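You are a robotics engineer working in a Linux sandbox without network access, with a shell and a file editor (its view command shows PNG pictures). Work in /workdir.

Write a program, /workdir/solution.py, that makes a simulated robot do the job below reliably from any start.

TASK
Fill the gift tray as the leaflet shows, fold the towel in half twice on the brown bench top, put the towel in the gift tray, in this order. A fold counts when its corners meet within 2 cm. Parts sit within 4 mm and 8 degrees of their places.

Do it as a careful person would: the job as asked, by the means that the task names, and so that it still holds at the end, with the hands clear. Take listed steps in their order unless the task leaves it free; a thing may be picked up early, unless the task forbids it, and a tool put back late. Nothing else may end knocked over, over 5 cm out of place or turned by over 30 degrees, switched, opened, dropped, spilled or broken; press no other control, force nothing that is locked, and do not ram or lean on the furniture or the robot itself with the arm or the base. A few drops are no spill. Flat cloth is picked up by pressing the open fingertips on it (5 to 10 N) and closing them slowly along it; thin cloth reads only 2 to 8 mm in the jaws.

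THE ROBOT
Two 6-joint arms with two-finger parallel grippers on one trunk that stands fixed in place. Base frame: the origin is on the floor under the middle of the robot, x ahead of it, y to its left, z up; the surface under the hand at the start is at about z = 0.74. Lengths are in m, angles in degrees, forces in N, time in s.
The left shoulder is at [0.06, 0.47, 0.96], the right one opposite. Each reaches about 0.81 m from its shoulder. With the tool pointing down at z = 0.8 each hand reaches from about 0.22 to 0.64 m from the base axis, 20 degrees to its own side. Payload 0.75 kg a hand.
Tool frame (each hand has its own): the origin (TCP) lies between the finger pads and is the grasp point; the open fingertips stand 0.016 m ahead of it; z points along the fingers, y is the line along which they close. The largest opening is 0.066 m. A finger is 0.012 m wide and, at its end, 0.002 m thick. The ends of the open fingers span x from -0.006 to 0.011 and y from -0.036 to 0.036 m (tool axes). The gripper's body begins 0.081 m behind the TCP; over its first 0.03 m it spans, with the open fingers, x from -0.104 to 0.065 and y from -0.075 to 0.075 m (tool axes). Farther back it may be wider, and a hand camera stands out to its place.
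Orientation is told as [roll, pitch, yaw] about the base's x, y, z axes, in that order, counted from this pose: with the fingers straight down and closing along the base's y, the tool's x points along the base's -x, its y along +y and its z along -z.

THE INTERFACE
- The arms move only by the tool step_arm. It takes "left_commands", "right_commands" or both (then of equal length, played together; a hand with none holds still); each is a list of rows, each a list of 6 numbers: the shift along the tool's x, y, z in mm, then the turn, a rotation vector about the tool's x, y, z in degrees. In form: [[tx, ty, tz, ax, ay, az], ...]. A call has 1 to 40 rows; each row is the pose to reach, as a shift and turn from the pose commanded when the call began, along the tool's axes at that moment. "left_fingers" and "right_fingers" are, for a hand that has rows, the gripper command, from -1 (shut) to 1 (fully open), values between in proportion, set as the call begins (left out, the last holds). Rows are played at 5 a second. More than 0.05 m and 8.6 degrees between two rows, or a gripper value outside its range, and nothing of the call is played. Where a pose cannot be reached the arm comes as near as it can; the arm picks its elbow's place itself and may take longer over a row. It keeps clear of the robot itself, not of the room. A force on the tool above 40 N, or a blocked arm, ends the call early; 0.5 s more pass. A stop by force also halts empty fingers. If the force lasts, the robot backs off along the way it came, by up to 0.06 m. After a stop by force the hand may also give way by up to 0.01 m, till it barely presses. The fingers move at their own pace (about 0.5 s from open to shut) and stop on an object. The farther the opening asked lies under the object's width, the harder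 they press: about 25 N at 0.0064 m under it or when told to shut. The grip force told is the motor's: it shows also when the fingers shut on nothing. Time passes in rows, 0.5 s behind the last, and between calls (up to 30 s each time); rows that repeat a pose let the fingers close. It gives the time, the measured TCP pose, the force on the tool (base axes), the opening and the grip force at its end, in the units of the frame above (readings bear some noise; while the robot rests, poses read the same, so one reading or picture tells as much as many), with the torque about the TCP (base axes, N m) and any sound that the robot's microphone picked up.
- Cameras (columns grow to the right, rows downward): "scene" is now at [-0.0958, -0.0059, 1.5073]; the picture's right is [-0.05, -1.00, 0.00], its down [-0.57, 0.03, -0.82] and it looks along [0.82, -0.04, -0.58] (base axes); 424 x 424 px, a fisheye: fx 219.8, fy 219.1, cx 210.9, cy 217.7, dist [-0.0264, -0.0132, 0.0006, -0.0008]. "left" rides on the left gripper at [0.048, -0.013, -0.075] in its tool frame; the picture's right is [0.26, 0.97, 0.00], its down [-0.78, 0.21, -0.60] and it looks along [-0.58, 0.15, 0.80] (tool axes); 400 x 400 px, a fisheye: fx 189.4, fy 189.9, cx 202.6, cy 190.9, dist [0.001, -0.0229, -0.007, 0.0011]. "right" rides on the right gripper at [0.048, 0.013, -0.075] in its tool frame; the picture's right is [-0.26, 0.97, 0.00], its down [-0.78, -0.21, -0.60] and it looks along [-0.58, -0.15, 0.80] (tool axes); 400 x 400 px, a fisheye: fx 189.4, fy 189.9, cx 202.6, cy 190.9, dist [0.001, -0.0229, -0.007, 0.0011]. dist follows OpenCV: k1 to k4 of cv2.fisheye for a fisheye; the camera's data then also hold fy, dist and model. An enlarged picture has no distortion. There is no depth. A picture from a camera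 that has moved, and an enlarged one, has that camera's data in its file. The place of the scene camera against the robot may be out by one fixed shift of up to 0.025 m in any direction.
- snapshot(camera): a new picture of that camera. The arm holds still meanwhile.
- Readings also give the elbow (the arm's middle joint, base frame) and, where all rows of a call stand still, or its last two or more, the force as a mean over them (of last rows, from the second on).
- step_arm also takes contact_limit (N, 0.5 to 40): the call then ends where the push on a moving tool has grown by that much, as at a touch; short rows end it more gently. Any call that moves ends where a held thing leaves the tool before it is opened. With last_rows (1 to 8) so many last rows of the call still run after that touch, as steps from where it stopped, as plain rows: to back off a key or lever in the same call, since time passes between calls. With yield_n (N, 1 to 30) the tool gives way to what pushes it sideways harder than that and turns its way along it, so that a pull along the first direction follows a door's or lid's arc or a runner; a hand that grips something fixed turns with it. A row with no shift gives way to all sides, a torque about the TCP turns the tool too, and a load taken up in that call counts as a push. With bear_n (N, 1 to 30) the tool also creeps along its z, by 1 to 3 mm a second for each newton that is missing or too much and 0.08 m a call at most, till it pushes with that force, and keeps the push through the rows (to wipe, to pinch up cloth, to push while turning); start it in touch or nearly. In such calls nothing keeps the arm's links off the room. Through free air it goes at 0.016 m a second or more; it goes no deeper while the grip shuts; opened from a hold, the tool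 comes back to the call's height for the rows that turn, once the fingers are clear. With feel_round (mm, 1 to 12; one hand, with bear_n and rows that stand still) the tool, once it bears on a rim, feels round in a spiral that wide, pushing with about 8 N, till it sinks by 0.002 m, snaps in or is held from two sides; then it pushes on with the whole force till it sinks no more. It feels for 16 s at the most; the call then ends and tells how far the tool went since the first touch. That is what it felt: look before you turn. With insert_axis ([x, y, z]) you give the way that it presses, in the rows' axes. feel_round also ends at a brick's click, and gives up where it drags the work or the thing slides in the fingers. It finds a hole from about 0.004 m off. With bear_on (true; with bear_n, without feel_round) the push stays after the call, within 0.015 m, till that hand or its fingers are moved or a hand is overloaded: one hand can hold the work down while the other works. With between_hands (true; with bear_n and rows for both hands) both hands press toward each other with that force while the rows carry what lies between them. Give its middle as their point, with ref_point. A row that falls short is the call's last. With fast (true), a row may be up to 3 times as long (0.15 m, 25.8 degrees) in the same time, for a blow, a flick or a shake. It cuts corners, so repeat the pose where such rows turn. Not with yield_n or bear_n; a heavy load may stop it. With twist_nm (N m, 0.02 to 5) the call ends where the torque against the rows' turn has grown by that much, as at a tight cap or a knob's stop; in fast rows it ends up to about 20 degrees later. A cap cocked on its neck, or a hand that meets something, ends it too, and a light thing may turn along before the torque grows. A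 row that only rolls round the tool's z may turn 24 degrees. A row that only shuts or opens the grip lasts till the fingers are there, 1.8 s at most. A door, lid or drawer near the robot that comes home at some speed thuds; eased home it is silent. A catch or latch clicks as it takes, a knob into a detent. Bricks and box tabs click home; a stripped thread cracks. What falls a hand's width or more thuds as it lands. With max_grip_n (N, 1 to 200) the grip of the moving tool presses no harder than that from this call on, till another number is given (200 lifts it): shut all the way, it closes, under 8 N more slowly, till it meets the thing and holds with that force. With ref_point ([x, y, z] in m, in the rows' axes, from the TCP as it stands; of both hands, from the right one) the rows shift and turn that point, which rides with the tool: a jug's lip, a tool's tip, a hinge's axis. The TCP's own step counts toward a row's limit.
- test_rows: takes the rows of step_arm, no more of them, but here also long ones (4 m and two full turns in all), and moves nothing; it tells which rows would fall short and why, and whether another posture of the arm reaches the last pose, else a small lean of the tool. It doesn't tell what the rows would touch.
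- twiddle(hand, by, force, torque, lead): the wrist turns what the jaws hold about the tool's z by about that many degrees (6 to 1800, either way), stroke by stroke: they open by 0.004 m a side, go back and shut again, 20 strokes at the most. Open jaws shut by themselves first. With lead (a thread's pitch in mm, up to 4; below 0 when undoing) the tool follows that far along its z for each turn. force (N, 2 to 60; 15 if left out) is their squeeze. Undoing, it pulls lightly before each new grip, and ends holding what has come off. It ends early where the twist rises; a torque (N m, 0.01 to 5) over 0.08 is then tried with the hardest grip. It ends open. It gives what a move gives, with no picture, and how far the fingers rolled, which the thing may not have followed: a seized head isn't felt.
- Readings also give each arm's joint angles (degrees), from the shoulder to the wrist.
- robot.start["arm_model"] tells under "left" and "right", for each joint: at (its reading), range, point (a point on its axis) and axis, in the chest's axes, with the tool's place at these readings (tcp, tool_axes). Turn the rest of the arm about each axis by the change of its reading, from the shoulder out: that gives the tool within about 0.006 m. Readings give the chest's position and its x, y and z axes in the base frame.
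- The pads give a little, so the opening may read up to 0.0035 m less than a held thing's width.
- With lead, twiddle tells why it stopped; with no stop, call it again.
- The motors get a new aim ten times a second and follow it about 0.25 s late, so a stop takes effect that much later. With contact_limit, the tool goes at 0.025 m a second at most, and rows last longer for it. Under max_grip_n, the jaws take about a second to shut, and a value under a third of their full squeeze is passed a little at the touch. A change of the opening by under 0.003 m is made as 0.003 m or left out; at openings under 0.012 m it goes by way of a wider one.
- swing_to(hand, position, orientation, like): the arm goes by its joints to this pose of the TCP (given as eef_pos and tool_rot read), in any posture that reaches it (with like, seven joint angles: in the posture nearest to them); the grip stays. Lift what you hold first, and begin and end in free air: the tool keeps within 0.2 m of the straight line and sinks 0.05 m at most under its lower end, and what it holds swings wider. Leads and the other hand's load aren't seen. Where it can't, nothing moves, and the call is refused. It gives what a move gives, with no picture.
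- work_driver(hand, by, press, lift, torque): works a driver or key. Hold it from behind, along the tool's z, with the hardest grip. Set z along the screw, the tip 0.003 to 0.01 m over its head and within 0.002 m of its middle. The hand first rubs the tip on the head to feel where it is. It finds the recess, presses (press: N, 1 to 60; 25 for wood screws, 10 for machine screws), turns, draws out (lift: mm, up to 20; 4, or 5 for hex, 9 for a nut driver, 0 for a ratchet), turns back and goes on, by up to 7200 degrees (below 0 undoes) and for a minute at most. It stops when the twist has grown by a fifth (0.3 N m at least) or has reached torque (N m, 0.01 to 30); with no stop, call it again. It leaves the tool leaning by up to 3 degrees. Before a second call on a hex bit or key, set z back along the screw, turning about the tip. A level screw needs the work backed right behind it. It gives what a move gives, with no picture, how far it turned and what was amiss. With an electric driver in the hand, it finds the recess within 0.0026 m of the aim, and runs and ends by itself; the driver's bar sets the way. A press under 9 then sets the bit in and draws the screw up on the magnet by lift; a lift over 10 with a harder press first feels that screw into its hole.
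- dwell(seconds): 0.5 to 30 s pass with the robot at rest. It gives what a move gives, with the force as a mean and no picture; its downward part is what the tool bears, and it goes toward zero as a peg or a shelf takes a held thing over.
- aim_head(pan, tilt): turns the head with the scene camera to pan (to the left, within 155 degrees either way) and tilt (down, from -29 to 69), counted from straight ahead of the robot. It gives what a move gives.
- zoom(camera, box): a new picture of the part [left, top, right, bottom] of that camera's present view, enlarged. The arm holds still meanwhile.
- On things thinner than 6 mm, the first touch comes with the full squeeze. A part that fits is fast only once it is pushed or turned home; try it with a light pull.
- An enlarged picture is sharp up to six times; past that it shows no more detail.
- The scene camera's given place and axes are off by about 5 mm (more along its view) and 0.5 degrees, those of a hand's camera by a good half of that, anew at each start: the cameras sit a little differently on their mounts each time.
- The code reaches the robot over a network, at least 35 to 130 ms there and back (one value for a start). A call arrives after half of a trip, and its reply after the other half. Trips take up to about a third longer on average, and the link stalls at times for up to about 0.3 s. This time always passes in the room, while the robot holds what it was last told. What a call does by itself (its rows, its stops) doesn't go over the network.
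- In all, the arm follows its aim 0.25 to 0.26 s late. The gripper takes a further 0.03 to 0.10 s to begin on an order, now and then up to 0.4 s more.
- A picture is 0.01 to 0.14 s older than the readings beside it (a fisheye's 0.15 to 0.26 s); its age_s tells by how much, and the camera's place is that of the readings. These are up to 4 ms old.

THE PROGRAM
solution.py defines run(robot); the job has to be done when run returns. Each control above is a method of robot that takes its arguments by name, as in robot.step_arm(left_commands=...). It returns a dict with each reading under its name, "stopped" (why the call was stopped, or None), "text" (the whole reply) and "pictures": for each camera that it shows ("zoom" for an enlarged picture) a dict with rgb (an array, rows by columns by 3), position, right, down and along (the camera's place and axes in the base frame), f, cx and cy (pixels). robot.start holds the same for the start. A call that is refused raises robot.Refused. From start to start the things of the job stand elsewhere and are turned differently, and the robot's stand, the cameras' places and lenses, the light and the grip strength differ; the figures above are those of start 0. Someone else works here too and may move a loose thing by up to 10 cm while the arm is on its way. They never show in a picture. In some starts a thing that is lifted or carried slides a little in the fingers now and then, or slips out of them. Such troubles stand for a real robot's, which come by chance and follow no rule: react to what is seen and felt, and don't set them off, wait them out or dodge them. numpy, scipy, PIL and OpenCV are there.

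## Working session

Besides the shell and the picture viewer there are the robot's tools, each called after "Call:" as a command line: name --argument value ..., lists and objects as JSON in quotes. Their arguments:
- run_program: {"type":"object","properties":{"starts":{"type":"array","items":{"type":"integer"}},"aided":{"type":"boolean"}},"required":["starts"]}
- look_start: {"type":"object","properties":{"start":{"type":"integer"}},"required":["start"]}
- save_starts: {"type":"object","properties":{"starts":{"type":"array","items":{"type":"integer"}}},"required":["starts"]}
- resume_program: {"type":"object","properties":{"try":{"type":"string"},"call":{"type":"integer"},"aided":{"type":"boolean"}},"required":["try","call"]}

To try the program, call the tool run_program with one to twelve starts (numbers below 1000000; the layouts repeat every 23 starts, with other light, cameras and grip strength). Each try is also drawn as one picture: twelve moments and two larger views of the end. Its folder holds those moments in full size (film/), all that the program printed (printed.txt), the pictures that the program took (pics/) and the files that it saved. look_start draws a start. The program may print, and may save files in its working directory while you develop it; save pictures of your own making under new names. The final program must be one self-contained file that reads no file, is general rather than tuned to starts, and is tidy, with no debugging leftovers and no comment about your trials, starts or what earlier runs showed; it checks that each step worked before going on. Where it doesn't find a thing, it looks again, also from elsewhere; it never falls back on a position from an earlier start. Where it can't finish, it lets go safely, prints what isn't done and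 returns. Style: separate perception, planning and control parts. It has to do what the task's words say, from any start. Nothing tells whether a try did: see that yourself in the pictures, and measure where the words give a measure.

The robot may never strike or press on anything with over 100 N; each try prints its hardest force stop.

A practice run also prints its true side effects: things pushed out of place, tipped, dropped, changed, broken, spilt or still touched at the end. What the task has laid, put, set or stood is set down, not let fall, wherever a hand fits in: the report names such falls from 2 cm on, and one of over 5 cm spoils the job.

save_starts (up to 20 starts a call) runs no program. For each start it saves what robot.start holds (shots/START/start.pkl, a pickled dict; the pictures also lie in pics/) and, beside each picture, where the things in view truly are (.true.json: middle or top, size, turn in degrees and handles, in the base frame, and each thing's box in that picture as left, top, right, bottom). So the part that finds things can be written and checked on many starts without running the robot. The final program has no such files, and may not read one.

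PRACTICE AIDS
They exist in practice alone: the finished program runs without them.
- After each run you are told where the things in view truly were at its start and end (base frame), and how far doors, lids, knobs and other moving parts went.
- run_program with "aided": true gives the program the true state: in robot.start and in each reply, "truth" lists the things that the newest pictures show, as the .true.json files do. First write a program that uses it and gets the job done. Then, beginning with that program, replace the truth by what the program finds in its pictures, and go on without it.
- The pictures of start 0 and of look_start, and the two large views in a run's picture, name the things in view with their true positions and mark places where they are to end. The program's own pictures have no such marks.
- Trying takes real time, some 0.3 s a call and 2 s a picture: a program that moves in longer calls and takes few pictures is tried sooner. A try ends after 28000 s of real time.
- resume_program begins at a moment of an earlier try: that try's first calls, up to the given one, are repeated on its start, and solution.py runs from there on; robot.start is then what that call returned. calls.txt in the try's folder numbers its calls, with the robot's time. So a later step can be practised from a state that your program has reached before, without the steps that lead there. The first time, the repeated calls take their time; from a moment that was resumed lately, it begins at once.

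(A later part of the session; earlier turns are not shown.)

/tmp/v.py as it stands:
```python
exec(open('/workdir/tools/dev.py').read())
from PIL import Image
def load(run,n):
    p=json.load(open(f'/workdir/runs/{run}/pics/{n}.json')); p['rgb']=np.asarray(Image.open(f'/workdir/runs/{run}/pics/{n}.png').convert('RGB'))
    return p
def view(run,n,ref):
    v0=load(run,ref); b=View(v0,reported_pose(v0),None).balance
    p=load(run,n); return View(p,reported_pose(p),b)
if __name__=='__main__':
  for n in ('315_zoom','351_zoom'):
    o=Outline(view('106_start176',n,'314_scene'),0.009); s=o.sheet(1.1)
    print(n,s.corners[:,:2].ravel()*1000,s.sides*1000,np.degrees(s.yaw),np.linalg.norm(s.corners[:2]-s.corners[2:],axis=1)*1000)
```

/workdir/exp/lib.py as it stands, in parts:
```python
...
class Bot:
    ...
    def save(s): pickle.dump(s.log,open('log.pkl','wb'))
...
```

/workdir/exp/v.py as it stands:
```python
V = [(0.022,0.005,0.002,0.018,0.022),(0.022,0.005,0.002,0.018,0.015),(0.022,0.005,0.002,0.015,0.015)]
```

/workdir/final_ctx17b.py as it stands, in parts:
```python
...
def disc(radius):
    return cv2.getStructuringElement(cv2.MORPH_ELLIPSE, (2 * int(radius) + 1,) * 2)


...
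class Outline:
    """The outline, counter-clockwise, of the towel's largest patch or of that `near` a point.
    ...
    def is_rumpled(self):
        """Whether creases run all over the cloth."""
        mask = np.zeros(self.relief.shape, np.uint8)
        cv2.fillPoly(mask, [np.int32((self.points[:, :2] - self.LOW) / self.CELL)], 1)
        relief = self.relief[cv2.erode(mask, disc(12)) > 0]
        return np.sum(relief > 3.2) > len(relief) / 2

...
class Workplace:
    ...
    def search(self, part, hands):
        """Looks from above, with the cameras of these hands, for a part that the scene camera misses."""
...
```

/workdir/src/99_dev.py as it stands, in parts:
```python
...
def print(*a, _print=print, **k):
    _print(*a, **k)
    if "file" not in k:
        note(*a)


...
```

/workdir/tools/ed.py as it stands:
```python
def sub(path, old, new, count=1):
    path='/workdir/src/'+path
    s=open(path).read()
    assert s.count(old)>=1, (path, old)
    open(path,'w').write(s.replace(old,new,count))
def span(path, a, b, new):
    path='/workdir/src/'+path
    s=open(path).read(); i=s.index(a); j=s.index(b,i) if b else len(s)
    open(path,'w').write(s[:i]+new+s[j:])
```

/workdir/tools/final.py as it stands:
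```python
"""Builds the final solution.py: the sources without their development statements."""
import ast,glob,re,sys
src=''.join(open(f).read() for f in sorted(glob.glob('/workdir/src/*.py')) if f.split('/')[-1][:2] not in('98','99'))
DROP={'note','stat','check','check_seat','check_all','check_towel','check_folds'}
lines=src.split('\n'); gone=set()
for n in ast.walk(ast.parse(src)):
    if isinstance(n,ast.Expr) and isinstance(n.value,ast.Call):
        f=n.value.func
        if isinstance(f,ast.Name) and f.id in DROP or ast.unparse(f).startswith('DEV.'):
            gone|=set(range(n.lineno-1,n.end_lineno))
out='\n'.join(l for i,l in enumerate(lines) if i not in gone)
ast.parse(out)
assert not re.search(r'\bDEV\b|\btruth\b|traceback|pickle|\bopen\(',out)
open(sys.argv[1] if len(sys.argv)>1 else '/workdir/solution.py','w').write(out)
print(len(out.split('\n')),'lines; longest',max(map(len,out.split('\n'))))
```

```bash
cd /workdir; cat src/55_cloth_plans.py src/62_cloth_hands.py
```

```text
# ======================================================================================
# Planning: holding and carrying cloth
# ======================================================================================

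FINGERTIPS = np.array([[0.010, 0.0, 0.016], [-0.004, 0.0, 0.018]])


@dataclass
class Hold:
    """Where the fingertips are, and the bearing of the ridge of cloth between them.

    The inner finger is on the ridge's left, and is the higher one if the fingers `slant`.
    To get within reach the tool may lean on top of that; if `strict`, only along the ridge.
    With `flip` the hand is turned half round.
    """
    point: np.ndarray
    ridge: float
    slant: float = 0.0
    strict: bool = False
    flip: bool = False

    @property
    def inward(self):
        return heading(self.ridge + np.pi / 2)

    def moved(self, shift):
        return dataclasses.replace(self, point=self.point + shift)

    def opened(self, width):
        """The hold once the jaws have opened by `width` while the inner finger stayed put."""
        return self.moved(-width / 2 * self.inward)


@dataclass
class Pinch:
    """A way to take a corner with one finger inside it and one outside.

    Each stage gives how far inside the corner the outer finger is, the opening, and how much
    higher the inner finger stands. The hand comes down at the first stage, after a `run_up` under
    layers that overhang. In the others the outer finger rolls a stack up against the inner one,
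    which pins it with `force`. Jaws that shut to less than `least` do not have all the layers.
    """
    stages: tuple
    thickness: float = 0.0
    least: float = 0.0012
    run_up: float = 0.0
    flip: bool = False
    force: float = 4.5

    @property
    def opening(self):
        return self.stages[0][1]

    def hold(self, corner, inward, stage=0):
        depth, opening, rise = self.stages[stage]
        slant = np.arcsin(rise / opening)
        return Hold(corner + (depth + opening / 2 * np.cos(slant)) * heading(inward) + rise / 2 * UP,
                    inward - np.pi / 2, slant, True, self.flip)

    def cost(self, room, hand, corner, inward):
        """The mean cost of the first and the last stage."""
        return holds_cost(room, *({hand: self.hold(corner, inward, stage)} for stage in (0, -1))) / 2


ONE_LAYER = Pinch(((-0.012, 0.046, 0.0032),))
CREASE = Pinch(((-0.014, 0.054, 0.0038),), thickness=0.006, flip=True)
TWO_LAYERS = Pinch(((-0.016, 0.062, 0.007), (0.003, 0.043, 0.005), (0.018, 0.028, 0.005),
                    (0.030, 0.016, 0.005)), thickness=0.006, least=0.0037, flip=True, force=5.5)
FOUR_LAYERS = Pinch(((0.0, 0.066, 0.027), (0.0, 0.066, 0.0135), (0.016, 0.050, 0.0105),
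                     (0.030, 0.036, 0.0105), (0.045, 0.022, 0.0105)), least=0.0072, run_up=0.018)
RELEASE_OPENINGS = (0.018, 0.033)


def tips_of(tool):
    """The point under the middle of the fingertips, level with their lowest end."""
    tips = apply(tool, FINGERTIPS)
    return np.r_[tips[:, :2].mean(0), tips[:, 2].min()]


def on_tips(point, axes):
    return frame(point - tips_of(frame(axes=axes)), axes)


def body_gap(room, hand, joints):
    """The gap of an arm that holds cloth; the robot wants extra room over its own stand."""
    tool = room.calibration.tool(hand, joints)
    x, _, z = apply(tool, HAND_BODY).T
    return min(room.arm_gap(hand, joints, HAND_BODY), np.maximum(x - 0.185, z - 0.83).min(),
               room.thing_gap(apply(tool, FINGER_ENDS), [TRAY]))


def plan_hold(room, hand, hold):
    """The least strained tool pose for a hold, and its cost, which is inf if there is none."""
    radial = bearing(hold.point - CHAINS[hand].shoulder)
    height = hold.point[2] - BENCH_Z
    ridge = hold.ridge + np.pi * hold.flip - radial
    slanting = rotation(hold.slant * heading(hold.ridge))
    best = None, np.inf
    for swerve in [ridge] if hold.strict else np.radians([0, 30, -30, 60, -60, 90]):
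        extra = 0.0 if hold.strict else 0.05 * swerve ** 2
        if best[1] < extra + 0.25:
            break
        options = []
        for lean in np.radians(np.arange(-45, 47 + 35 * ramp(height, 0.04, 0.11), 3.0)):
            pose = on_tips(hold.point, slanting @ tool_axes(radial + swerve, lean, ridge - swerve))
            joints = room.calibration.joints(hand, pose)
            reach = CHAINS[hand].margin(joints)
            if reach > 0.03:
                options.append((extra + 0.2 * lean ** 2 + 4 * max(0.0, 0.35 - reach) ** 2
                                + 30 * max(0.0, 0.1 - reach), pose, joints))
        for cost, pose, joints in sorted(options, key=lambda option: option[0]):
            if cost < best[1]:
                gap = body_gap(room, hand, joints)
                cost += 60 * max(0.0, 0.022 - gap) if gap > 0.005 else np.inf
                best = min(best, (pose, cost), key=lambda option: option[1])
    return best


def released(key):
    return {hand: hold.opened(RELEASE_OPENINGS[-1]) for hand, hold in key.items()}


def holds_cost(room, *keys):
    """The summed cost of keys, each with a hold for one hand or both; inf if a wrist must unwind."""
    total, rolls = 0.0, {}
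    for hand, hold in itertools.chain(*(key.items() for key in keys)):
        pose, cost = plan_hold(room, hand, hold)
        if pose is None:
            return np.inf
        roll = room.calibration.joints(hand, pose)[5]
        if abs(roll - rolls.get(hand, roll)) > np.pi:
            return np.inf
        total, rolls[hand] = total + cost, roll
    return total


def plan_sweep(room, tools, keys, step):
    """For each hand, rows of joint angles from its tool pose through its holds, or None.

    The hands pass their holds at the same moments. Between two holds a tool goes straight,
    unless that is out of reach; then the arm goes by its joints.
    """
    ways = {hand: [tools[hand], *(plan_hold(room, hand, key[hand])[0] for key in keys)]
            for hand in keys[0]}
    if any(pose is None for way in ways.values() for pose in way):
        return None
    moves = np.array([[difference(b, a) for a, b in itertools.pairwise(way)] for way in ways.values()])
    marks = np.r_[0.0, np.cumsum((np.linalg.norm(moves[..., :3], axis=2) + 1e-6
                                  + 0.15 * np.linalg.norm(moves[..., 3:], axis=2)).max(0))]
    stations = np.interp(eased(int(marks[-1] / step) + 2) * marks[-1], marks, np.arange(len(marks)))
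    paths = {hand: [] for hand in ways}
    for (hand, way), index in itertools.product(ways.items(), range(len(keys))):
        shares = stations[(stations > index) & (stations <= index + 1)] - index
        change = difference(way[index + 1], way[index])
        start, end = (room.calibration.joints(hand, pose) for pose in way[index:index + 2])
        rows = [room.calibration.joints(hand, nudged(way[index], share * change)) for share in shares]
        if (min(map(CHAINS[hand].margin, [end, *rows])) < 0.02
                or np.abs(np.diff([start, *rows, end], axis=0)).max() > 0.5):
            rows = [start + share * (end - start) for share in shares]
        paths[hand] += rows
    return paths


# ======================================================================================
# Planning: the two folds and the way into the tray
# ======================================================================================

HEM_SPREAD = 0.110

# The first fold, as (ahead, height) of the hands from where the lower short edge is laid:
# the towel hangs, that edge is dragged till it trails, half of the towel is laid down, and
# the other half is brought back over it.
HANGING = (-0.09, 0.505)
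LAYING = ((-0.07, 0.465), (0.0, 0.458), (0.07, 0.45), (0.16, 0.345), (0.26, 0.229))
LIFTING = ((0.16, 0.345), (0.06, 0.46))
LAYING_LEAD = frame([-0.005, -0.028, 0.0], about_z(0.07))
RETURNING = ((0.17, 0.195), (0.10, 0.12), (0.05, 0.06), (0.025, 0.02))

# Each hand lands this far ahead and to the left of that. The second fold pushes the inner
# layer out at both its ends alike if the first lays that layer a little to the right.
LANDING = {"left": (0.0065, -0.022), "right": (-0.005, 0.002)}

# The second fold, as (aside, height, turn, slant) from the square's right side.
RAISING = ((0.185, 0.05, -35, 0), (0.16, 0.08, -18, 10), (0.125, 0.095, 0, 25))
LOWERING = ((0.087, 0.082, 15, 35), (0.056, 0.055, 30, 35), (0.035, 0.026, 40, 30))
SIDE_INSET, SIDE_SPAN = 0.0175, 0.2

# How the square's near right corner gives way, at the most, as the second fold is made.
CREEP = frame([0.0, -0.025, 0.0], about_z(np.radians(8)))

# For each hand, the square's corners that it takes and lands on, and the bearings into them.
TAKEN = {"right": (0, -np.pi / 4), "left": (3, -3 * np.pi / 4)}
MET = {"right": (1, np.pi / 4), "left": (2, 3 * np.pi / 4)}
SIDE_PINCHES = {"right": TWO_LAYERS, "left": CREASE}

# The packet is scooped up across its loose corners and trails from there, askew of its long
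# sides. It is pulled in over the tray's end wall, as (short of the goal, height, slant).
LOWEST_CORNER, GRIP_INSET = np.array([[0.002, 0.014, 0.0], [0.052, 0.049, 0.0]])
SCOOPING, TRAILING = np.radians([39.0, 14.0])
CARRYING_HEIGHT = 0.39
LEAVING = ((0.005, 0.05, 25), (0.03, 0.14, 25), (0.05, 0.28, 15), (0.03, CARRYING_HEIGHT, 0))
BAY_HALF = np.array([0.088, 0.156])
ENTERING = ((0.30, CARRYING_HEIGHT, -20), (0.30, 0.26, -35), (0.29, 0.225, -35), (0.25, 0.21, -35),
            (0.19, 0.185, -30), (0.12, 0.135, -20), (0.06, 0.085, -10), (-0.005, 0.05, 0),
            (0.0, 0.015, 5))


def hem_holds(site, ahead, height):
    """Both hands at the corners of a short edge, `ahead` of a site along its x."""
    return {hand: Hold(apply(site, [ahead, SIDE[hand] * HEM_SPREAD, height]),
                       yaw_of(site) - np.pi / 2 - SIDE[hand] * np.pi / 4) for hand in HANDS}


def landing_holds(hem, ahead, height):
    """Each hand `ahead` of its corner of a short edge that lies on the bench."""
    return {hand: dataclasses.replace(hold, point=corner + about_z(hem.facing) @ [
        ahead + LANDING[hand][0], LANDING[hand][1], height])
            for (hand, hold), corner in zip(hem_holds(hem.site, ahead, height).items(), (hem.start, hem.end))}


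def side_holds(square, span, aside, height, turn, slant):
    """Both hands, `span` apart, on the square's left side, which is `aside` of its right side."""
    side = square.right_side
    yaw, turn = yaw_of(side), np.radians(turn)
    return {"right": Hold(apply(side, [SIDE_INSET, aside - 0.008, height]), yaw - turn, np.radians(slant)),
            "left": Hold(apply(side, [SIDE_INSET + span, aside, height]), yaw + turn)}


def stroke_holds(origin, start, end, turn):
    """The holds that draw the right hand's fingertips between two points, given in a frame."""
    start, end = apply(origin, start), apply(origin, end)
    slope = 0.007 * unit(end - start)
    return [{"right": Hold(point, yaw_of(origin) + np.radians(turn))}
            for point in (start - slope + 0.052 * UP, start - slope + 0.022 * UP, start,
                          end, end + slope + 0.022 * UP, end + slope + 0.072 * UP)]


def smoothing_strokes(square):
    """Strokes that smooth the top layer toward its corner after the second fold, the best first."""
    return [stroke_holds(square.right_side, [along + 0.013, aside + 0.002, 0.015], [along, aside, 0.015], -65)
            for along, aside in ((0.038, 0.026), (0.031, 0.038), (0.027, 0.05))]


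def clearing_holds(packet):
    """The stroke that slides the packet's near end away from what stands on its right."""
    return stroke_holds(packet.right_side, [0.07, 0.065, 0.011], [0.07, 0.11, 0.011], -65)


def turning_holds(start, goal, share):
    """Both hands on the square's diagonal, when it has gone a share of the way between two poses."""
    change = difference(goal, start)
    pose = nudged(start, share * change)
    reach = 0.075 + 0.002 * share
    return {hand: Hold(apply(pose, [SIDE[hand] * reach, SIDE[hand] * reach, 0.0]),
                       bearing(start[:3, 3] - CHAINS[hand].shoulder) + (share - 0.5) * change[5])
            for hand in HANDS}


def trailing_hold(point, tail, short, height, slant):
    """The hold on a packet that trails toward the bearing `tail`, `short` of a point."""
    return {"right": Hold(point + short * heading(tail) + height * UP,
                          tail - TRAILING + SCOOPING - np.pi / 2, np.radians(slant))}


def scoop_line(corner, yaw):
    """Where and toward which bearing the fingers take a packet's near right corner."""
    return corner + about_z(yaw) @ LOWEST_CORNER, yaw + SCOOPING


def scoop_cost(room, corner, yaw):
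    return FOUR_LAYERS.cost(room, "right", *scoop_line(corner, yaw))


def square_at(pose):
    return Sheet(apply(pose, np.array([[-1, 1, 0], [-1, -1, 0], [1, -1, 0], [1, 1, 0]]) * [*SQUARE, 0] / 2))


def crowding(room, square):
    """The cost of a square's nearness to the things on the bench and to its edge."""
    rim = np.vstack([between(a, b, 9) for a, b in zip(square.corners, np.roll(square.corners, 1, axis=0))])
    return 60 * (max(0.0, 0.03 - room.thing_gap(rim + 0.01 * UP))
                 + max(0.0, room.bench_edge + 0.022 - rim[:, 0].min()))


def site_cost(room, site):
    """The cost of finishing the first fold once the towel's lower edge lies at this site."""
    return (crowding(room, square_at(site @ frame([SQUARE[0] / 2, 0.0, 0.0])))
            + holds_cost(room, hem_holds(site, *RETURNING[0]), hem_holds(site, *RETURNING[-1]),
                         released(hem_holds(site, *RETURNING[-1]))))


def plan_site(room):
    """Where the towel's lower edge is best laid, given that it may land a little off."""
    def cost(site):
        return (holds_cost(room, hem_holds(site, LAYING[-1][0] - 0.03, LAYING[-1][1]))
                + sum(site_cost(room, shifted(site, [error, error, 0.0])) for error in (0.01, -0.01)) / 2)

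    near = max(0.30, room.bench_edge + 0.035)
    return min((frame([near + np.sin(turn) * TOWEL_WIDTH / 2, y, BENCH_Z], about_z(turn))
                for turn in np.radians([20, 12]) for y in (0.06, 0.04, 0.08)), key=cost)


def square_cost(room, square, limit=np.inf):
    """The cost of folding a square where it lies and of taking the packet up; inf from `limit` on."""
    def parts():
        yield crowding(room, square)
        for hand, (index, inward) in TAKEN.items():
            yield 2 * SIDE_PINCHES[hand].cost(room, hand, square.corners[index], square.yaw + inward)
        landing = side_holds(square, SIDE_SPAN, *LOWERING[-1])
        yield holds_cost(room, landing, released(landing)) / 2
        yield scoop_cost(room, square.corners[1], square.yaw) / 2
        crept = square.right_side @ CREEP
        yield min(scoop_cost(room, crept[:3, 3], yaw_of(crept)) / 2, 1.5)

    total = 0.0
    for part in parts():
        total += part
        if total >= limit:
            return np.inf
    return total


def plan_square(room):
    """The pose in which the square is best folded again, or None."""
    best, least = None, np.inf
    yaws = np.radians([58, 50, 66, 42])
    for yaw, y, x in itertools.product(yaws, (0.04, 0.06, 0.02, 0.08, 0.1), (0.0, 0.02)):
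        pose = (frame([x + max(0.275, room.bench_edge + 0.025), y, BENCH_Z], about_z(yaw))
                @ frame([SQUARE[0] / 2, -SQUARE[1] / 2, 0.0]))
        cost = square_cost(room, square_at(pose), least)
        if cost < least:
            best, least = pose, cost
    return best


def plan_drag(room, hem):
    """The hold to which the left hand drags a hem's start, and where its end will lie; or None.

    The flat end of the towel swings round, so that its long edge points away from the rest.
    """
    anchor, best, least = hem.start + 0.25 * heading(hem.facing), None, np.inf
    for x, y, turn in itertools.product((0.235, 0.265, 0.295), np.arange(-0.08, 0.11, 0.03), (0.0, 0.5)):
        point = np.array([x, y, BENCH_Z])
        way = bearing(point - anchor) + np.pi / 2
        drag = Hold(point + 0.02 * UP, way - np.pi / 4 - turn)
        pose, cost = plan_hold(room, "left", drag)
        cost += 0.3 * np.linalg.norm(point - hem.start) + 0.1 * turn
        if cost < least:
            crowded = room.beside("left", room.calibration.joints("left", pose))
            cost += holds_cost(crowded, *({"right": ONE_LAYER.hold(
                point + 0.23 * heading(way + error) + height * UP, way + error + 0.75 * np.pi)}
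                for error, height in ((-0.1, 0.0), (0.1, 0.0), (0.0, 0.1))))
        if cost < least:
            best, least = (drag, Hem(point, point + 0.23 * heading(way))), cost
    return best


@dataclass
class Entry:
    """A way into the tray. The packet's loose corners go to `corner`, a frame in a corner of the bay."""
    corner: np.ndarray

    @property
    def goal(self):
        return apply(self.corner, GRIP_INSET + [0.0, 0.016, 0.0])

    @property
    def tail(self):
        return yaw_of(self.corner) + TRAILING

    @property
    def keys(self):
        return [trailing_hold(self.goal, self.tail, *key) for key in ENTERING]

    def squaring_holds(self, length):
        """The stroke that draws the top layer toward the bay's side, which stops the layers below."""
        start = [0.045 + length / 4, 0.06 + length, 0.018]
        return stroke_holds(self.corner, start, [0.045, 0.06, 0.018], -51)

    def lookouts(self):
        """Holds from which the right hand's camera may see the packet's fold."""
        yaw = yaw_of(self.corner)
        return [{"right": Hold(apply(self.corner, [0.045, aside, 0.10]), yaw + np.radians(turn))}
                for aside, turn in ((0.06, 0), (0.05, -25), (0.03, -51))]


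def bay_excess(room, points):
    """How far the farthest of the points lies outside the tray's empty bay."""
    return float((np.abs(apply(inverse(room.poses[TRAY]), points) - TRAY.BAY)[:, :2] - BAY_HALF).max())


def plan_entry(room):
    """The best way to take the packet into the tray, or None."""
    best, least = None, np.inf
    for end in (-1, 1):
        bay = levelled(room.poses[TRAY] @ frame(TRAY.BAY, about_z(end * np.pi / 2)))
        entry = Entry(bay @ frame([-0.122, -0.083, 0.0]))
        hanging = entry.goal + ENTERING[0][0] * heading(entry.tail) + np.vstack(
            [0.05 * circle(8) + height * UP for height in (0.07, 0.15, 0.22)])
        cost = 100 * max(0.0, 0.02 - room.gap(hanging, [TRAY, *PARTS])) + holds_cost(room, *entry.keys)
        if cost < least:
            best, least = entry, cost
    return best


class ClothHands:
    """Pinches cloth up, carries it and lets it go."""

    def __init__(self, place):
        self.place, self.room, self.arms = place, place.room, place.arms
        self.level, self.shut = dict.fromkeys(HANDS, 0.0), set()

    def tips(self, hand):
        return tips_of(self.arms.tool(hand))

    def holds(self, hand, pinch=ONE_LAYER):
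        return hand in self.shut and self.arms.opening(hand) > pinch.least

    def room_for(self, key):
        return self.place.room_for(*key) if len(key) == 1 else self.room

    def reaches(self, *keys):
        return holds_cost(self.room_for(keys[0]), *keys) < np.inf

    def pose(self, hand, hold):
        pose = plan_hold(self.place.room_for(hand), hand, hold)[0]
        if pose is None:
            raise Setback(f"the {hand} hand does not reach the towel")
        return pose

    def hover(self, hand, hold, opening, height):
        """Brings the open hand over a hold, leaning further if that is too high for it."""
        pose = shifted(self.pose(hand, hold), height * UP)
        if self.room.reach(hand, pose) < 0.05 or body_gap(
                self.place.room_for(hand), hand, self.room.calibration.joints(hand, pose)) < 0.02:
            pose = self.pose(hand, hold.moved(height * UP))
        self.place.travel(hand, pose, opening)

    def ease_off(self, hand, height, opening):
        """Lifts a hand that has pressed. Pressing leaves its command in doubt, which a swing mends."""
        self.glide({hand: shifted(self.arms.tool(hand), height * UP)}, 0.008, {hand: opening})
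        self.arms.swing(hand, self.arms.tool(hand))

    def press(self, hand, hold, pinch):
        """Presses the open fingertips on the cloth and the bench, and notes at what level that is."""
        pose = self.pose(hand, hold)
        aim = shifted(pose, 0.002 * unit((CHAINS[hand].shoulder - hold.point) * [1.0, 1.0, 0.0]))
        outside = -pinch.run_up * hold.inward
        self.arms.sink(hand, shifted(aim, outside), (0.04 + pinch.thickness,))
        for attempt in range(3):
            self.arms.sink(hand, shifted(aim, outside),
                           (0.022 + pinch.thickness, 0.007 + pinch.thickness / 2))
            if pinch.run_up:
                self.arms.sink(hand, aim, (0.002,))
            self.arms.press(hand, pinch.opening, 6.5)
            drift = (self.arms.tool(hand) - pose)[:3, 3] @ hold.inward
            note("  pressed", hand, 1000 * drift, 1000 * (self.tips(hand) - hold.point), "tilt", np.degrees(np.arccos(-pose[2, 2])), "reach", np.degrees(self.room.reach(hand, pose)))
            if abs(drift) < 0.006 or attempt == 2:
                break
            self.ease_off(hand, 0.03, pinch.opening)
            aim = shifted(aim, -0.8 * drift * hold.inward)
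        self.level[hand] = float(np.clip((self.arms.tool(hand) - pose)[2, 3], -0.005, 0.001))

    def scoop(self, hand, holds, pinch):
        """Slides the pressing fingers from the first of a pinch's stages through the others."""
        axes = self.arms.tool(hand)[:3, :3]
        poses = [on_tips(hold.point, rotation((hold.slant - holds[0].slant) * heading(hold.ridge)) @ axes)
                 for hold in holds]
        for (before, pose), (_, opening, _) in zip(itertools.pairwise(poses), pinch.stages[1:]):
            with contextlib.suppress(Slip):
                self.arms.press(hand, opening, pinch.force, self.arms.tool(hand) @ inverse(before) @ pose)

    def take(self, hand, pinch, corner, inward):
        """Pinches up a corner and returns the hold on it; unless all its layers came, it lets go."""
        holds = [pinch.hold(corner, inward, stage) for stage in range(len(pinch.stages))]
        self.press(hand, holds[0], pinch)
        self.scoop(hand, holds, pinch)
        self.shut.add(hand)
        self.arms.press(hand, 0.0, 6.5, max_grip_n=40)
        note("  pinched", hand, self.arms.opening(hand))
        self.ease_off(hand, 0.014, 0.0)
        taken = dataclasses.replace(holds[0], point=self.tips(hand), slant=0.0)
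        if not self.holds(hand, pinch):
            self.let_go({hand: taken})
            raise Setback(f"the {hand} hand did not get hold of the towel")
        return taken

    def sweep(self, keys, step=0.015):
        """Takes the hands through their holds. Returns the rows of joint angles that they passed."""
        tools = {hand: self.arms.tool(hand) for hand in keys[0]}
        paths = plan_sweep(self.room_for(keys[0]), tools, keys, step)
        if paths is None:
            raise Setback("the hands cannot take the towel that way")
        self.arms.follow(paths)
        note("  at", [(round(np.degrees(min(map(CHAINS[h].margin, paths[h])))), self.arms.opening(h), (1000 * (self.tips(h) - [0, 0, BENCH_Z])).round().astype(int).tolist()) for h in paths])
        return paths

    def carry(self, keys, step=0.015):
        self.sweep(keys, step)
        if not all(map(self.holds, keys[0])):
            raise Setback("the towel slipped from the fingers")

    def carry_stack(self, taken, keys, pinch):
        """Carries layers through the keys; if one is lost, the rest go back to where they were taken."""
        paths = self.sweep(keys, 0.012)
        if not self.holds("right", pinch) or not all(map(self.holds, taken)):
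            self.arms.follow({hand: path[::-1] for hand, path in paths.items()})
            self.let_go(taken)
            raise Setback("a layer of the towel slipped from the fingers")

    def glide(self, poses, step, openings=None):
        """Takes the hands straight to tool poses, or as near as they reach."""
        self.arms.follow({hand: [CHAINS[hand].limited(self.room.calibration.joints(hand, each))
                                 for each in pose_line(self.arms.tool(hand), pose, step)]
                          for hand, pose in poses.items()}, openings)

    def let_go(self, key):
        """Opens the hands by steps, their inner fingers staying put, so that the corners fall outward."""
        def pose(hand, hold):
            planned = plan_hold(self.place.room_for(hand), hand, hold)[0]
            return on_tips(hold.point, self.arms.tool(hand)[:3, :3]) if planned is None else planned

        shut = {hand: self.arms.opening(hand) for hand in key}
        for opening in RELEASE_OPENINGS:
            opened = {hand: hold.opened(opening - shut[hand]) for hand, hold in key.items()}
            self.glide({hand: pose(hand, hold) for hand, hold in opened.items()}, 0.004,
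                       dict.fromkeys(key, opening))
            self.shut -= set(key)
        rising = [{hand: hold.moved(lift * UP) for hand, hold in opened.items()} for lift in (0.025, 0.09)]
        if self.reaches(*rising):
            self.sweep(rising, 0.012)
        else:
            self.glide({hand: pose(hand, hold) for hand, hold in rising[-1].items()}, 0.012)

    def stroke(self, *strokes):
        """Draws the nearly shut fingers of the right hand through the first stroke that it reaches."""
        keys = next((keys for keys in strokes if self.reaches(*keys)), None)
        if keys is None:
            raise Setback("the right hand cannot stroke the towel where it lies")
        self.hover("right", keys[0]["right"], 0.012, 0.0)
        self.sweep(keys[1:3], 0.008)
        self.sweep(keys[3:], 0.007)

    def put_down(self, hands):
        """Lowers the hands to the bench, where they can take the corners up again."""
        key = {}
        for hand in hands:
            x, y, _ = self.tips(hand)
            x, y = max(x, self.room.bench_edge + 0.05), max(y, -0.02) if hand == "left" else y
            yaw = bearing(self.arms.tool(hand)[:3, 1]) - np.pi / 2
            key[hand] = Hold(np.array([x, y, BENCH_Z + 0.03]), yaw)
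        self.sweep([key])
```

```bash
cd /workdir; python3 - <<'E'
from PIL import Image
import glob
r='runs/109_start210/pics/'
names=['404_zoom','407_right','432_right','439_right','442_zoom']
ims=[Image.open(r+n+'.png').convert('RGB').resize((420,420)) for n in names]
W=Image.new('RGB',(420*3,840))
for i,m in enumerate(ims): W.paste(m,((i%3)*420,(i//3)*420))
W.save('/tmp/m210.png')
E
sed -n '405,445p' runs/109_start210/calls.txt | cut -c1-260; ls runs/109_start210 runs/109_start210/film
```

```text
runs/109_start210:
calls.txt
film
film.png
pics
printed.txt
solution.py

runs/109_start210/film:
00_0s.png
01_29s.png
02_93s.png
03_127s.png
04_172s.png
05_255s.png
06_339s.png
07_484s.png
08_564s.png
09_653s.png
10_770s.png
11_818s.png
```

View /tmp/m210.png

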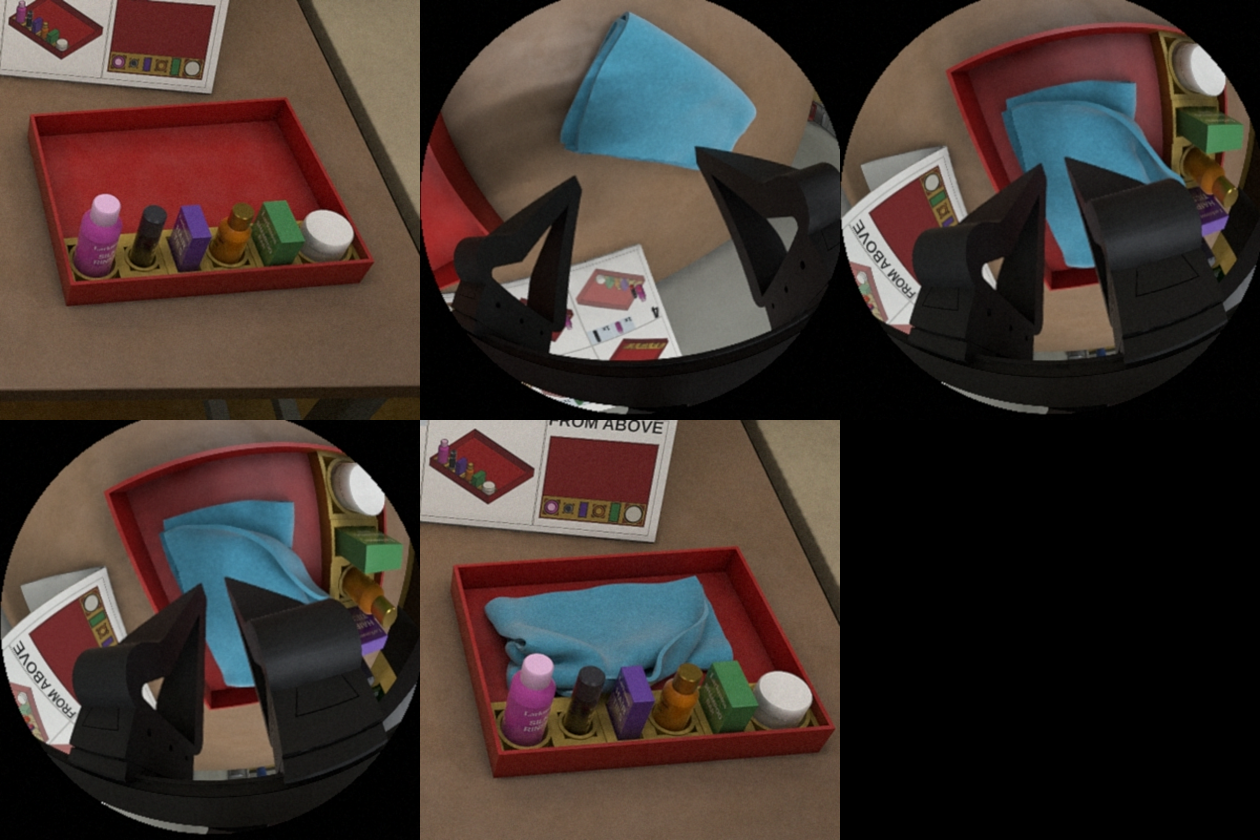

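```bash
cd /workdir; wc -l runs/109_start210/calls.txt; tail -45 runs/109_start210/calls.txt | cut -c1-220; echo; tail -32 runs/109_start209/calls.txt | cut -c1-220; grep -n "class Slip" -A12 solution.py | head -40; grep -n "def follow" -A45 solution.py | head -120
```

```text
397 runs/109_start210/calls.txt
353 710.8 s step_arm
354 712.6 s step_arm
355 714.0 s step_arm
356 717.4 s step_arm
357 726.0 s step_arm
358 726.9 s step_arm
359 726.9 s snapshot
360 727.1 s zoom
361 727.4 s zoom
362 735.5 s step_arm
363 736.6 s dwell
364 736.7 s snapshot
365 739.3 s step_arm
366 741.3 s step_arm
367 743.3 s step_arm
368 745.3 s step_arm
369 747.3 s step_arm
370 749.3 s step_arm
371 751.3 s step_arm
372 753.3 s step_arm
373 755.3 s step_arm
374 757.7 s step_arm
375 759.1 s step_arm
376 760.0 s swing_to
377 764.2 s step_arm
378 769.8 s step_arm
379 773.8 s step_arm
380 777.4 s step_arm
381 786.1 s step_arm
382 787.1 s step_arm
383 788.1 s step_arm
384 789.5 s step_arm
385 792.7 s step_arm
386 796.4 s step_arm
387 797.4 s dwell
388 797.5 s snapshot
389 801.3 s step_arm
390 803.7 s step_arm
391 807.1 s step_arm
392 810.8 s step_arm
393 811.9 s dwell
394 812.0 s snapshot
395 817.8 s step_arm
396 817.9 s snapshot
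397 818.1 s zoom

321 644.3 s step_arm
322 646.3 s step_arm
323 648.2 s step_arm
324 650.2 s step_arm
325 652.2 s step_arm
326 654.2 s step_arm
327 656.6 s step_arm
328 658.0 s step_arm
329 658.8 s swing_to
330 662.9 s step_arm
331 668.5 s step_arm
332 677.1 s step_arm
333 678.1 s step_arm
334 681.7 s step_arm
335 690.4 s step_arm
336 691.2 s step_arm
337 692.4 s step_arm
338 694.5 s step_arm
339 697.6 s step_arm
340 701.3 s step_arm
341 702.3 s dwell
342 702.4 s snapshot
343 706.2 s step_arm
344 708.8 s step_arm
345 713.0 s step_arm
346 716.6 s step_arm
347 717.6 s dwell
348 717.7 s snapshot
349 726.5 s step_arm
350 727.9 s step_arm
351 728.0 s snapshot
352 728.2 s zoom
1955:class Slip(Setback):
1956-    """What a hand held has left it."""
1957-
1958-
1959-class Defeat(Exception):
1960-    """The job cannot be finished."""
1961-
1962-
1963-def read_pose(readings, hand):
1964-    turn = Rotation.from_euler("xyz", readings[f"{hand}_tool_rot"], degrees=True)
1965-    return frame(readings[f"{hand}_eef_pos"], turn.as_matrix() @ TOOL_DOWN)
1966-
1967-
2071:    def follow(self, paths, openings=None, touching=False, **options):
2072-        """Takes each hand along its rows of joint angles, at the same time, and lets it settle."""
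2073-        swift = any(np.abs(path[-1] - [self.joints(hand), *path][-4:][0]).max() > 0.05
2074-                    for hand, path in paths.items())
2075-        length = max(map(len, paths.values())) + (3 if swift else 1)
2076-        self._play({hand: self._aims(hand, [*path, *path[-1:] * (length - len(path))])
2077-                    for hand, path in paths.items()}, openings or {}, **options)
2078-        if not touching:
2079-            for hand in paths:
2080-                self._learn(hand)
2081-
2082-    def trace(self, paths, openings=None, touching=False, **options):
2083-        """Takes each hand along its rows of tool poses, at the same time."""
2084-        self.follow({hand: [self.calibration.joints(hand, pose) for pose in path]
2085-                     for hand, path in paths.items()}, openings, touching, **options)
2086-
2087-    def press(self, hand, opening, force, pose=None, **options):
2088-        """Bears down on what lies under the tool and sets its opening; it may slide to a pose.
2089-
2090-        The command then lies beyond the tool by an unknown way, so the rows are plain steps.
2091-        """
2092-        rows = [] if pose is None else [self.calibration.joints(hand, each)
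2093-                                        for each in pose_line(self.tool(hand), pose, 0.005)]
2094-        rows = rows or [self.command[hand]]
2095-        self._play({hand: rows + rows[-1:] * max(4, 7 - len(rows))}, {hand: opening}, bear_n=force,
2096-                   insert_axis=(self.tool(hand)[:3, :3].T @ -UP).tolist(), **options)
2097-
2098-    def line(self, hand, pose, step=ROW_STEP, touching=False):
2099-        self.trace({hand: pose_line(self.tool(hand), pose, step)}, touching=touching)
2100-
2101-    def miss(self, hand, pose):
2102-        """How far the tool is from a pose, a turn counting by its effect 5 cm away."""
2103-        return float(np.linalg.norm(difference(pose, self.tool(hand)) * np.repeat([1.0, 0.05], 3)))
2104-
2105-    def aside(self, hand, pose):
2106-        """How far the tool is from the upright line through a pose."""
2107-        return float(np.linalg.norm((pose - self.tool(hand))[:2, 3]))
2108-
2109-    def sink(self, hand, pose, heights, tolerance=0.0):
2110-        """Lowers the tool toward a pose by slow steps, till it is within `tolerance` of above it.
2111-
2112-        Steps that keep going down turn few joints back, so friction spoils them least.
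2113-        """
2114-        self.drag = 0.0
2115-        for height in heights:
2116-            goal = shifted(pose, height * UP)
--
2397:    def follow_tray(self, view):
2398-        """The tray's pose as a view shows it near its known place, or None."""
2399-        known = self.room.poses[TRAY]
2400-        fit = fit_pose([self.past_parts(view)], TRAY, lambda v: nudged(known, v),
2401-                       [0.006, 0.006, 0.002, 0.005, 0.005, 0.02], reaches=(8, 5, 3, 2.5, 2.5))
2402-        if fit.expected < 15:
2403-            return known
2404-        if fit.support < (0.5 if fit.expected > 60 else 0.7):
2405-            return None
2406-        self.room.put_tray(levelled(fit.pose))
2407-        return fit.pose
2408-
2409-    def find_towel(self):
2410-        """The towel's rough outline, wherever it lies."""
2411-        for outline in map(Outline, self.look_round()):
2412-            if outline.area > 0.003:
2413-                return outline
2414-        raise Setback("the towel is not to be seen")
2415-
2416-    def find_parts(self, view, parts, spots, least_support=0.4):
2417-        """Looks for parts that stand at any of the spots. Returns those that it does not find."""
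2418-        for part in parts:
2419-            self.room.poses.pop(part, None)
2420-        missing, seen = list(parts), view
2421-        while missing:
2422-            fits = {part: fit for part in missing if (fit := spot_standing(seen, part, spots, least_support))}
2423-            if not fits:
2424-                break
2425-            best = max(fit.support for fit in fits.values())
2426-            for part, fit in fits.items():
2427-                if fit.support >= min(best, 0.7):
2428-                    self.room.poses[part] = fit.pose
2429-                    missing.remove(part)
2430-            seen = self.past_parts(view)
2431-        return missing
2432-
2433:    def follow_part(self, view, part):
2434-        """The pose, as a hand's camera sees it, of a part that stands near its known place; or None."""
2435-        known = self.room.poses[part]
2436-        view = self.past_parts(view, part, known[:3, 3])
2437-        spread = np.array([0.005, 0.005, 0.003, 0.008, 0.008, 1e-6 if part.round else 0.08])
2438-
2439-        def place(v):
2440-            return nudged(known, v)
2441-
2442-        fit = max((fit_pose([view], NearPart(part), place, spread, start, (8, 5, 4, 3, 2.5, 2.5))
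2443-                   for start in (None, search_pose(view, part, place, spread))),
2444-                  key=lambda each: each.matched)
2445-        if fit.support < 0.5 or fit.matched < 25 or colour_share(view, part, fit.pose) < 0.3:
2446-            return None
2447-        self.room.poses[part] = levelled(fit.pose)
2448-        return fit.pose
2449-
2450-    def held_pose(self, view, hand, part, expected, measured):
2451-        """The pose of a held part in the tool's frame, or None.
2452-
2453-        The part may have slid down, or tipped about the line between the pads. An `expected` pose
2454-        that was `measured` stands unless the part has clearly moved.
2455-        """
2456-        tool = view.pose @ inverse(self.calibration.mount(hand))
2457-        spread = np.array([0.002, 0.0015, 0.0015, 0.012, 0.012, 1e-6 if part.round else 0.04])
2458-
2459-        def rated(slide, tip):
2460-            def place(v):
2461-                tipped = frame(v[:3], rotation(v[3:6])) @ frame(axes=rotation([0.0, tip + v[7], 0.0]))
2462-                return shifted(tool @ tipped @ expected, -(slide + v[6]) * UP)
2463-
2464-            fit = fit_pose([view], NearPart(part), place,
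2465-                           np.r_[spread * (0.2 if measured else 1.0), 0.005, 0.06 if tip else 1e-6],
2466-                           reaches=(5, 4, 3, 2.5, 2.5))
2467-            moved = 8 * abs(slide + fit.values[6]) + (0.12 + 0.2 * abs(tip + fit.values[7]) if tip else 0.0)
2468-            return fit.support + min(colour_share(view, part, fit.pose), 0.65) - moved, moved, fit
2469-
```

View /workdir/runs/109_start210/film.png

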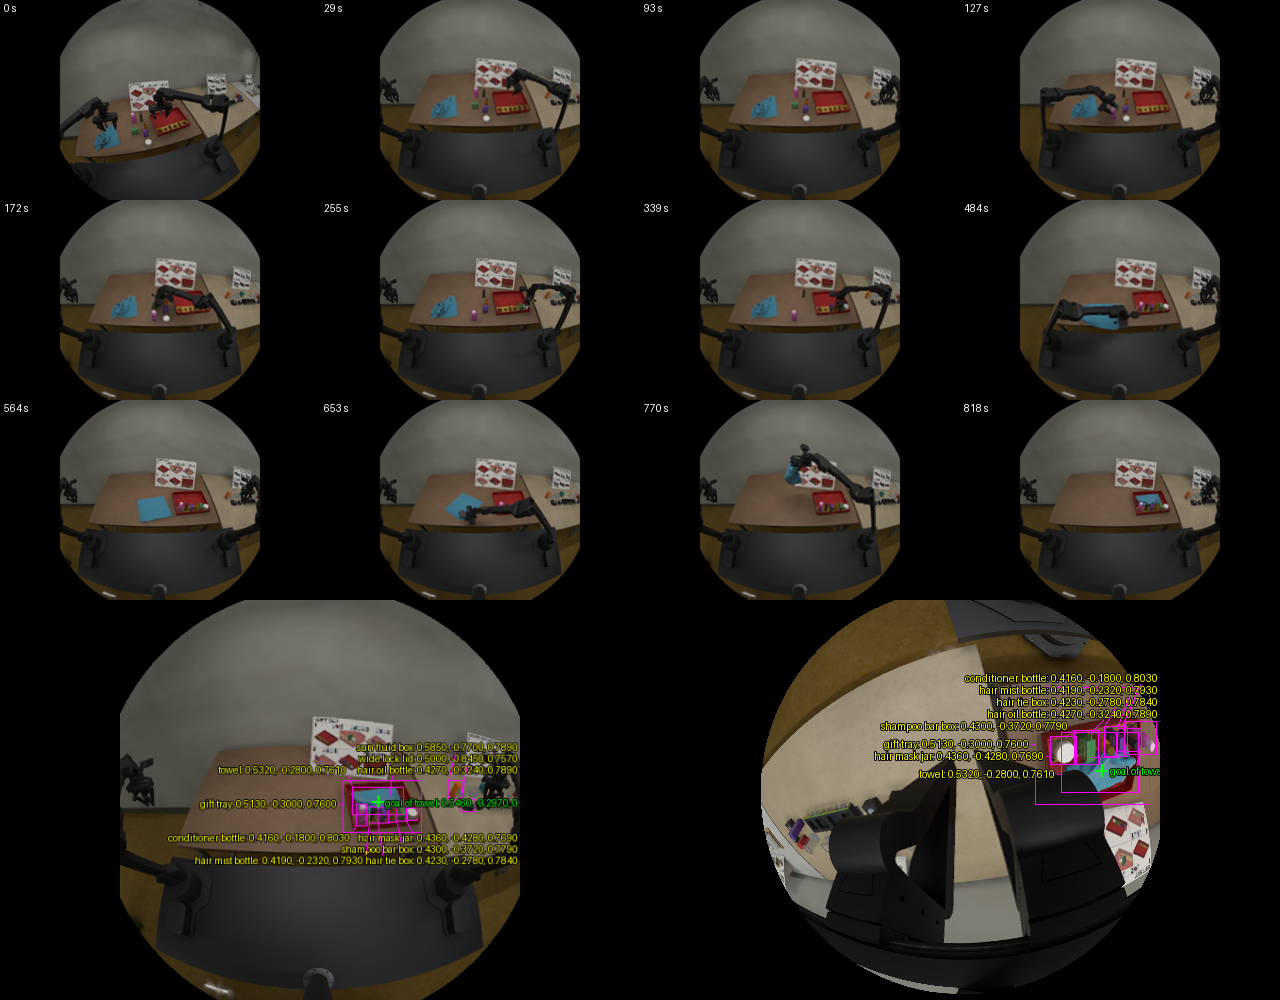

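```bash
cd /workdir; python3 - <<'E'
import glob,re
rows=[]
for f in sorted(glob.glob('runs/*/printed.txt')):
    n=int(f.split('/')[1].split('_')[0])
    if n<85: continue
    t=open(f).read().splitlines()
    idx=[i for i,l in enumerate(t) if 'scooped' in l]
    if not idx: continue
    i=idx[-1]
    ops=[]
    for l in t[i-3:]:
        m=re.search(r'pinched right ([\d.]+)',l)
        if m: ops.append('P'+m.group(1))
        m=re.search(r'at \[\(\S+ (?:np.float64\()?([\d.]+)',l)
        if m: ops.append(m.group(1)[:6])
        if 'land3' in l: break
    end=[l for l in t if re.search(r'\bend\b',l)]
    print(f.split('/')[1],' '.join(ops),'|',end[-1][:110] if end else '')
E
```

```text
(no output)
```

```bash
cd /workdir; cat > /tmp/e1.py <<'E'
exec(open('/tmp/v.py').read().split("if __name__")[0])
import glob,os,sys
for run in sorted(glob.glob('/workdir/runs/109_*')+glob.glob('/workdir/runs/106_*')+glob.glob('/workdir/runs/108_*')):
    r=os.path.basename(run)
    names=sorted(os.path.basename(p)[:-4] for p in glob.glob(run+'/pics/*.png'))
    z=[n for n in names if n.endswith('zoom')][-1]; s=[n for n in names if n.endswith('scene')][-1]
    o=Outline(view(r,z,s),0.014)
    mask = np.zeros(o.relief.shape, np.uint8)
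    cv2.fillPoly(mask, [np.int32((o.points[:, :2] - o.LOW) / o.CELL)], 1)
    rel=o.relief[cv2.erode(mask, disc(12)) > 0]
    rect=cv2.minAreaRect(np.float32(o.points[:,:2]))
    print(r,'area',round(o.area,4),'rect',np.round(sorted(rect[1]),3),'share3.2',round(np.mean(rel>3.2),2),'>8',round(np.mean(rel>8),3),'>15',round(np.mean(rel>15),3),'mean',round(rel.mean(),1))
E
timeout 200 python3 /tmp/e1.py
```

```text
106_start175 area 0.0328 rect [0.1 0.3] share3.2 0.31 >8 0.018 >15 0.002 mean 2.8
106_start176 area 0.0605 rect [0.2 0.3] share3.2 0.19 >8 0.047 >15 0.017 mean 3.1
106_start177 area 0.0305 rect [0.1 0.3] share3.2 0.45 >8 0.155 >15 0.019 mean 4.6
106_start178 area 0.0297 rect [0.1 0.3] share3.2 0.23 >8 0.025 >15 0.0 mean 2.5
106_start179 area 0.0322 rect [0.1 0.3] share3.2 0.24 >8 0.051 >15 0.042 mean 4.0
106_start180 area 0.0335 rect [0.1 0.3] share3.2 0.25 >8 0.083 >15 0.064 mean 4.6
106_start181 area 0.0329 rect [0.1 0.3] share3.2 0.13 >8 0.014 >15 0.008 mean 2.2
106_start182 area 0.0321 rect [0.1 0.3] share3.2 0.19 >8 0.0 >15 0.0 mean 2.2
106_start183 area 0.034 rect [0.1 0.3] share3.2 0.22 >8 0.019 >15 0.009 mean 2.5
106_start184 area 0.0316 rect [0.1 0.3] share3.2 0.21 >8 0.024 >15 0.0 mean 2.4
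106_start185 area 0.0352 rect [0.1 0.3] share3.2 0.14 >8 0.055 >15 0.042 mean 3.2
106_start186 area 0.0324 rect [0.1 0.3] share3.2 0.31 >8 0.046 >15 0.035 mean 3.8
108_start195 area 0.0333 rect [0.1 0.3] share3.2 0.31 >8 0.014 >15 0.0 mean 2.7
108_start196 area 0.0351 rect [0.1 0.3] share3.2 0.21 >8 0.036 >15 0.022 mean 3.0
108_start197 area 0.0349 rect [0.1 0.3] share3.2 0.21 >8 0.014 >15 0.005 mean 2.4
108_start198 area 0.0333 rect [0.1 0.3] share3.2 0.28 >8 0.001 >15 0.0 mean 2.5
108_start199 area 0.0335 rect [0.1 0.3] share3.2 0.15 >8 0.053 >15 0.042 mean 3.4
108_start200 area 0.0326 rect [0.1 0.3] share3.2 0.26 >8 0.014 >15 0.006 mean 2.7
108_start201 area 0.03 rect [0.1 0.3] share3.2 0.16 >8 0.026 >15 0.0 mean 2.3
108_start202 area 0.0338 rect [0.1 0.3] share3.2 0.22 >8 0.032 >15 0.023 mean 3.1
108_start203 area 0.0326 rect [0.1 0.3] share3.2 0.14 >8 0.046 >15 0.036 mean 3.1
108_start204 area 0.0339 rect [0.1 0.3] share3.2 0.19 >8 0.009 >15 0.001 mean 2.3
108_start205 area 0.0338 rect [0.1 0.3] share3.2 0.11 >8 0.001 >15 0.0 mean 1.9
108_start206 area 0.0351 rect [0.2 0.3] share3.2 0.14 >8 0.047 >15 0.037 mean 3.2
109_start207 area 0.0338 rect [0.1 0.3] share3.2 0.19 >8 0.005 >15 0.0 mean 2.2
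109_start208 area 0.033 rect [0.1 0.3] share3.2 0.08 >8 0.016 >15 0.005 mean 1.9
109_start209 area 0.0349 rect [0.1 0.3] share3.2 0.2 >8 0.029 >15 0.019 mean 2.8
109_start210 area 0.0274 rect [0.1 0.2] share3.2 0.48 >8 0.232 >15 0.1 mean 6.3
109_start211 area 0.0338 rect [0.1 0.3] share3.2 0.08 >8 0.0 >15 0.0 mean 1.7
109_start212 area 0.0338 rect [0.1 0.3] share3.2 0.3 >8 0.031 >15 0.006 mean 2.9
109_start213 area 0.0332 rect [0.1 0.3] share3.2 0.17 >8 0.037 >15 0.026 mean 2.8
109_start214 area 0.0314 rect [0.1 0.3] share3.2 0.17 >8 0.032 >15 0.021 mean 2.7
109_start215 area 0.0304 rect [0.1 0.3] share3.2 0.31 >8 0.022 >15 0.0 mean 2.7
109_start216 area 0.0339 rect [0.1 0.3] share3.2 0.37 >8 0.152 >15 0.053 mean 5.1
109_start217 area 0.0309 rect [0.1 0.2] share3.2 0.16 >8 0.0 >15 0.0 mean 2.1
109_start218 area 0.0355 rect [0.1 0.3] share3.2 0.12 >8 0.001 >15 0.0 mean 2.0
```

```bash
cd /workdir; python3 - <<'E'
exec(open('tools/ed.py').read())
sub('37_cloth.py','''        """Whether creases run all over the cloth."""''','''        """Whether creases run over much of the cloth."""''')
sub('37_cloth.py','return np.sum(relief > 3.2) > len(relief) / 2','return np.sum(relief > 3.2) > 0.41 * len(relief)')
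E
python3 tools/final.py; python3 tools/lint.py | tail -5; diff solution.py final_ctx17b.py; cp solution.py final_ctx18.py; cp -r src src_bak_ctx18; grep -n "is_rumpled" solution.py; python3 -c "import ast;ast.parse(open('solution.py').read())"
```

```text
3113 lines; longest 110
unused globals ['Chain', 'run']
unused methods []
unread attributes set()
unread class constants set()
1167c1167
<         """Whether creases run over much of the cloth."""
---
>         """Whether creases run all over the cloth."""
1171c1171
<         return np.sum(relief > 3.2) > 0.41 * len(relief)
---
>         return np.sum(relief > 3.2) > len(relief) / 2
1166:    def is_rumpled(self):
3060:                if outline.is_rumpled():
```

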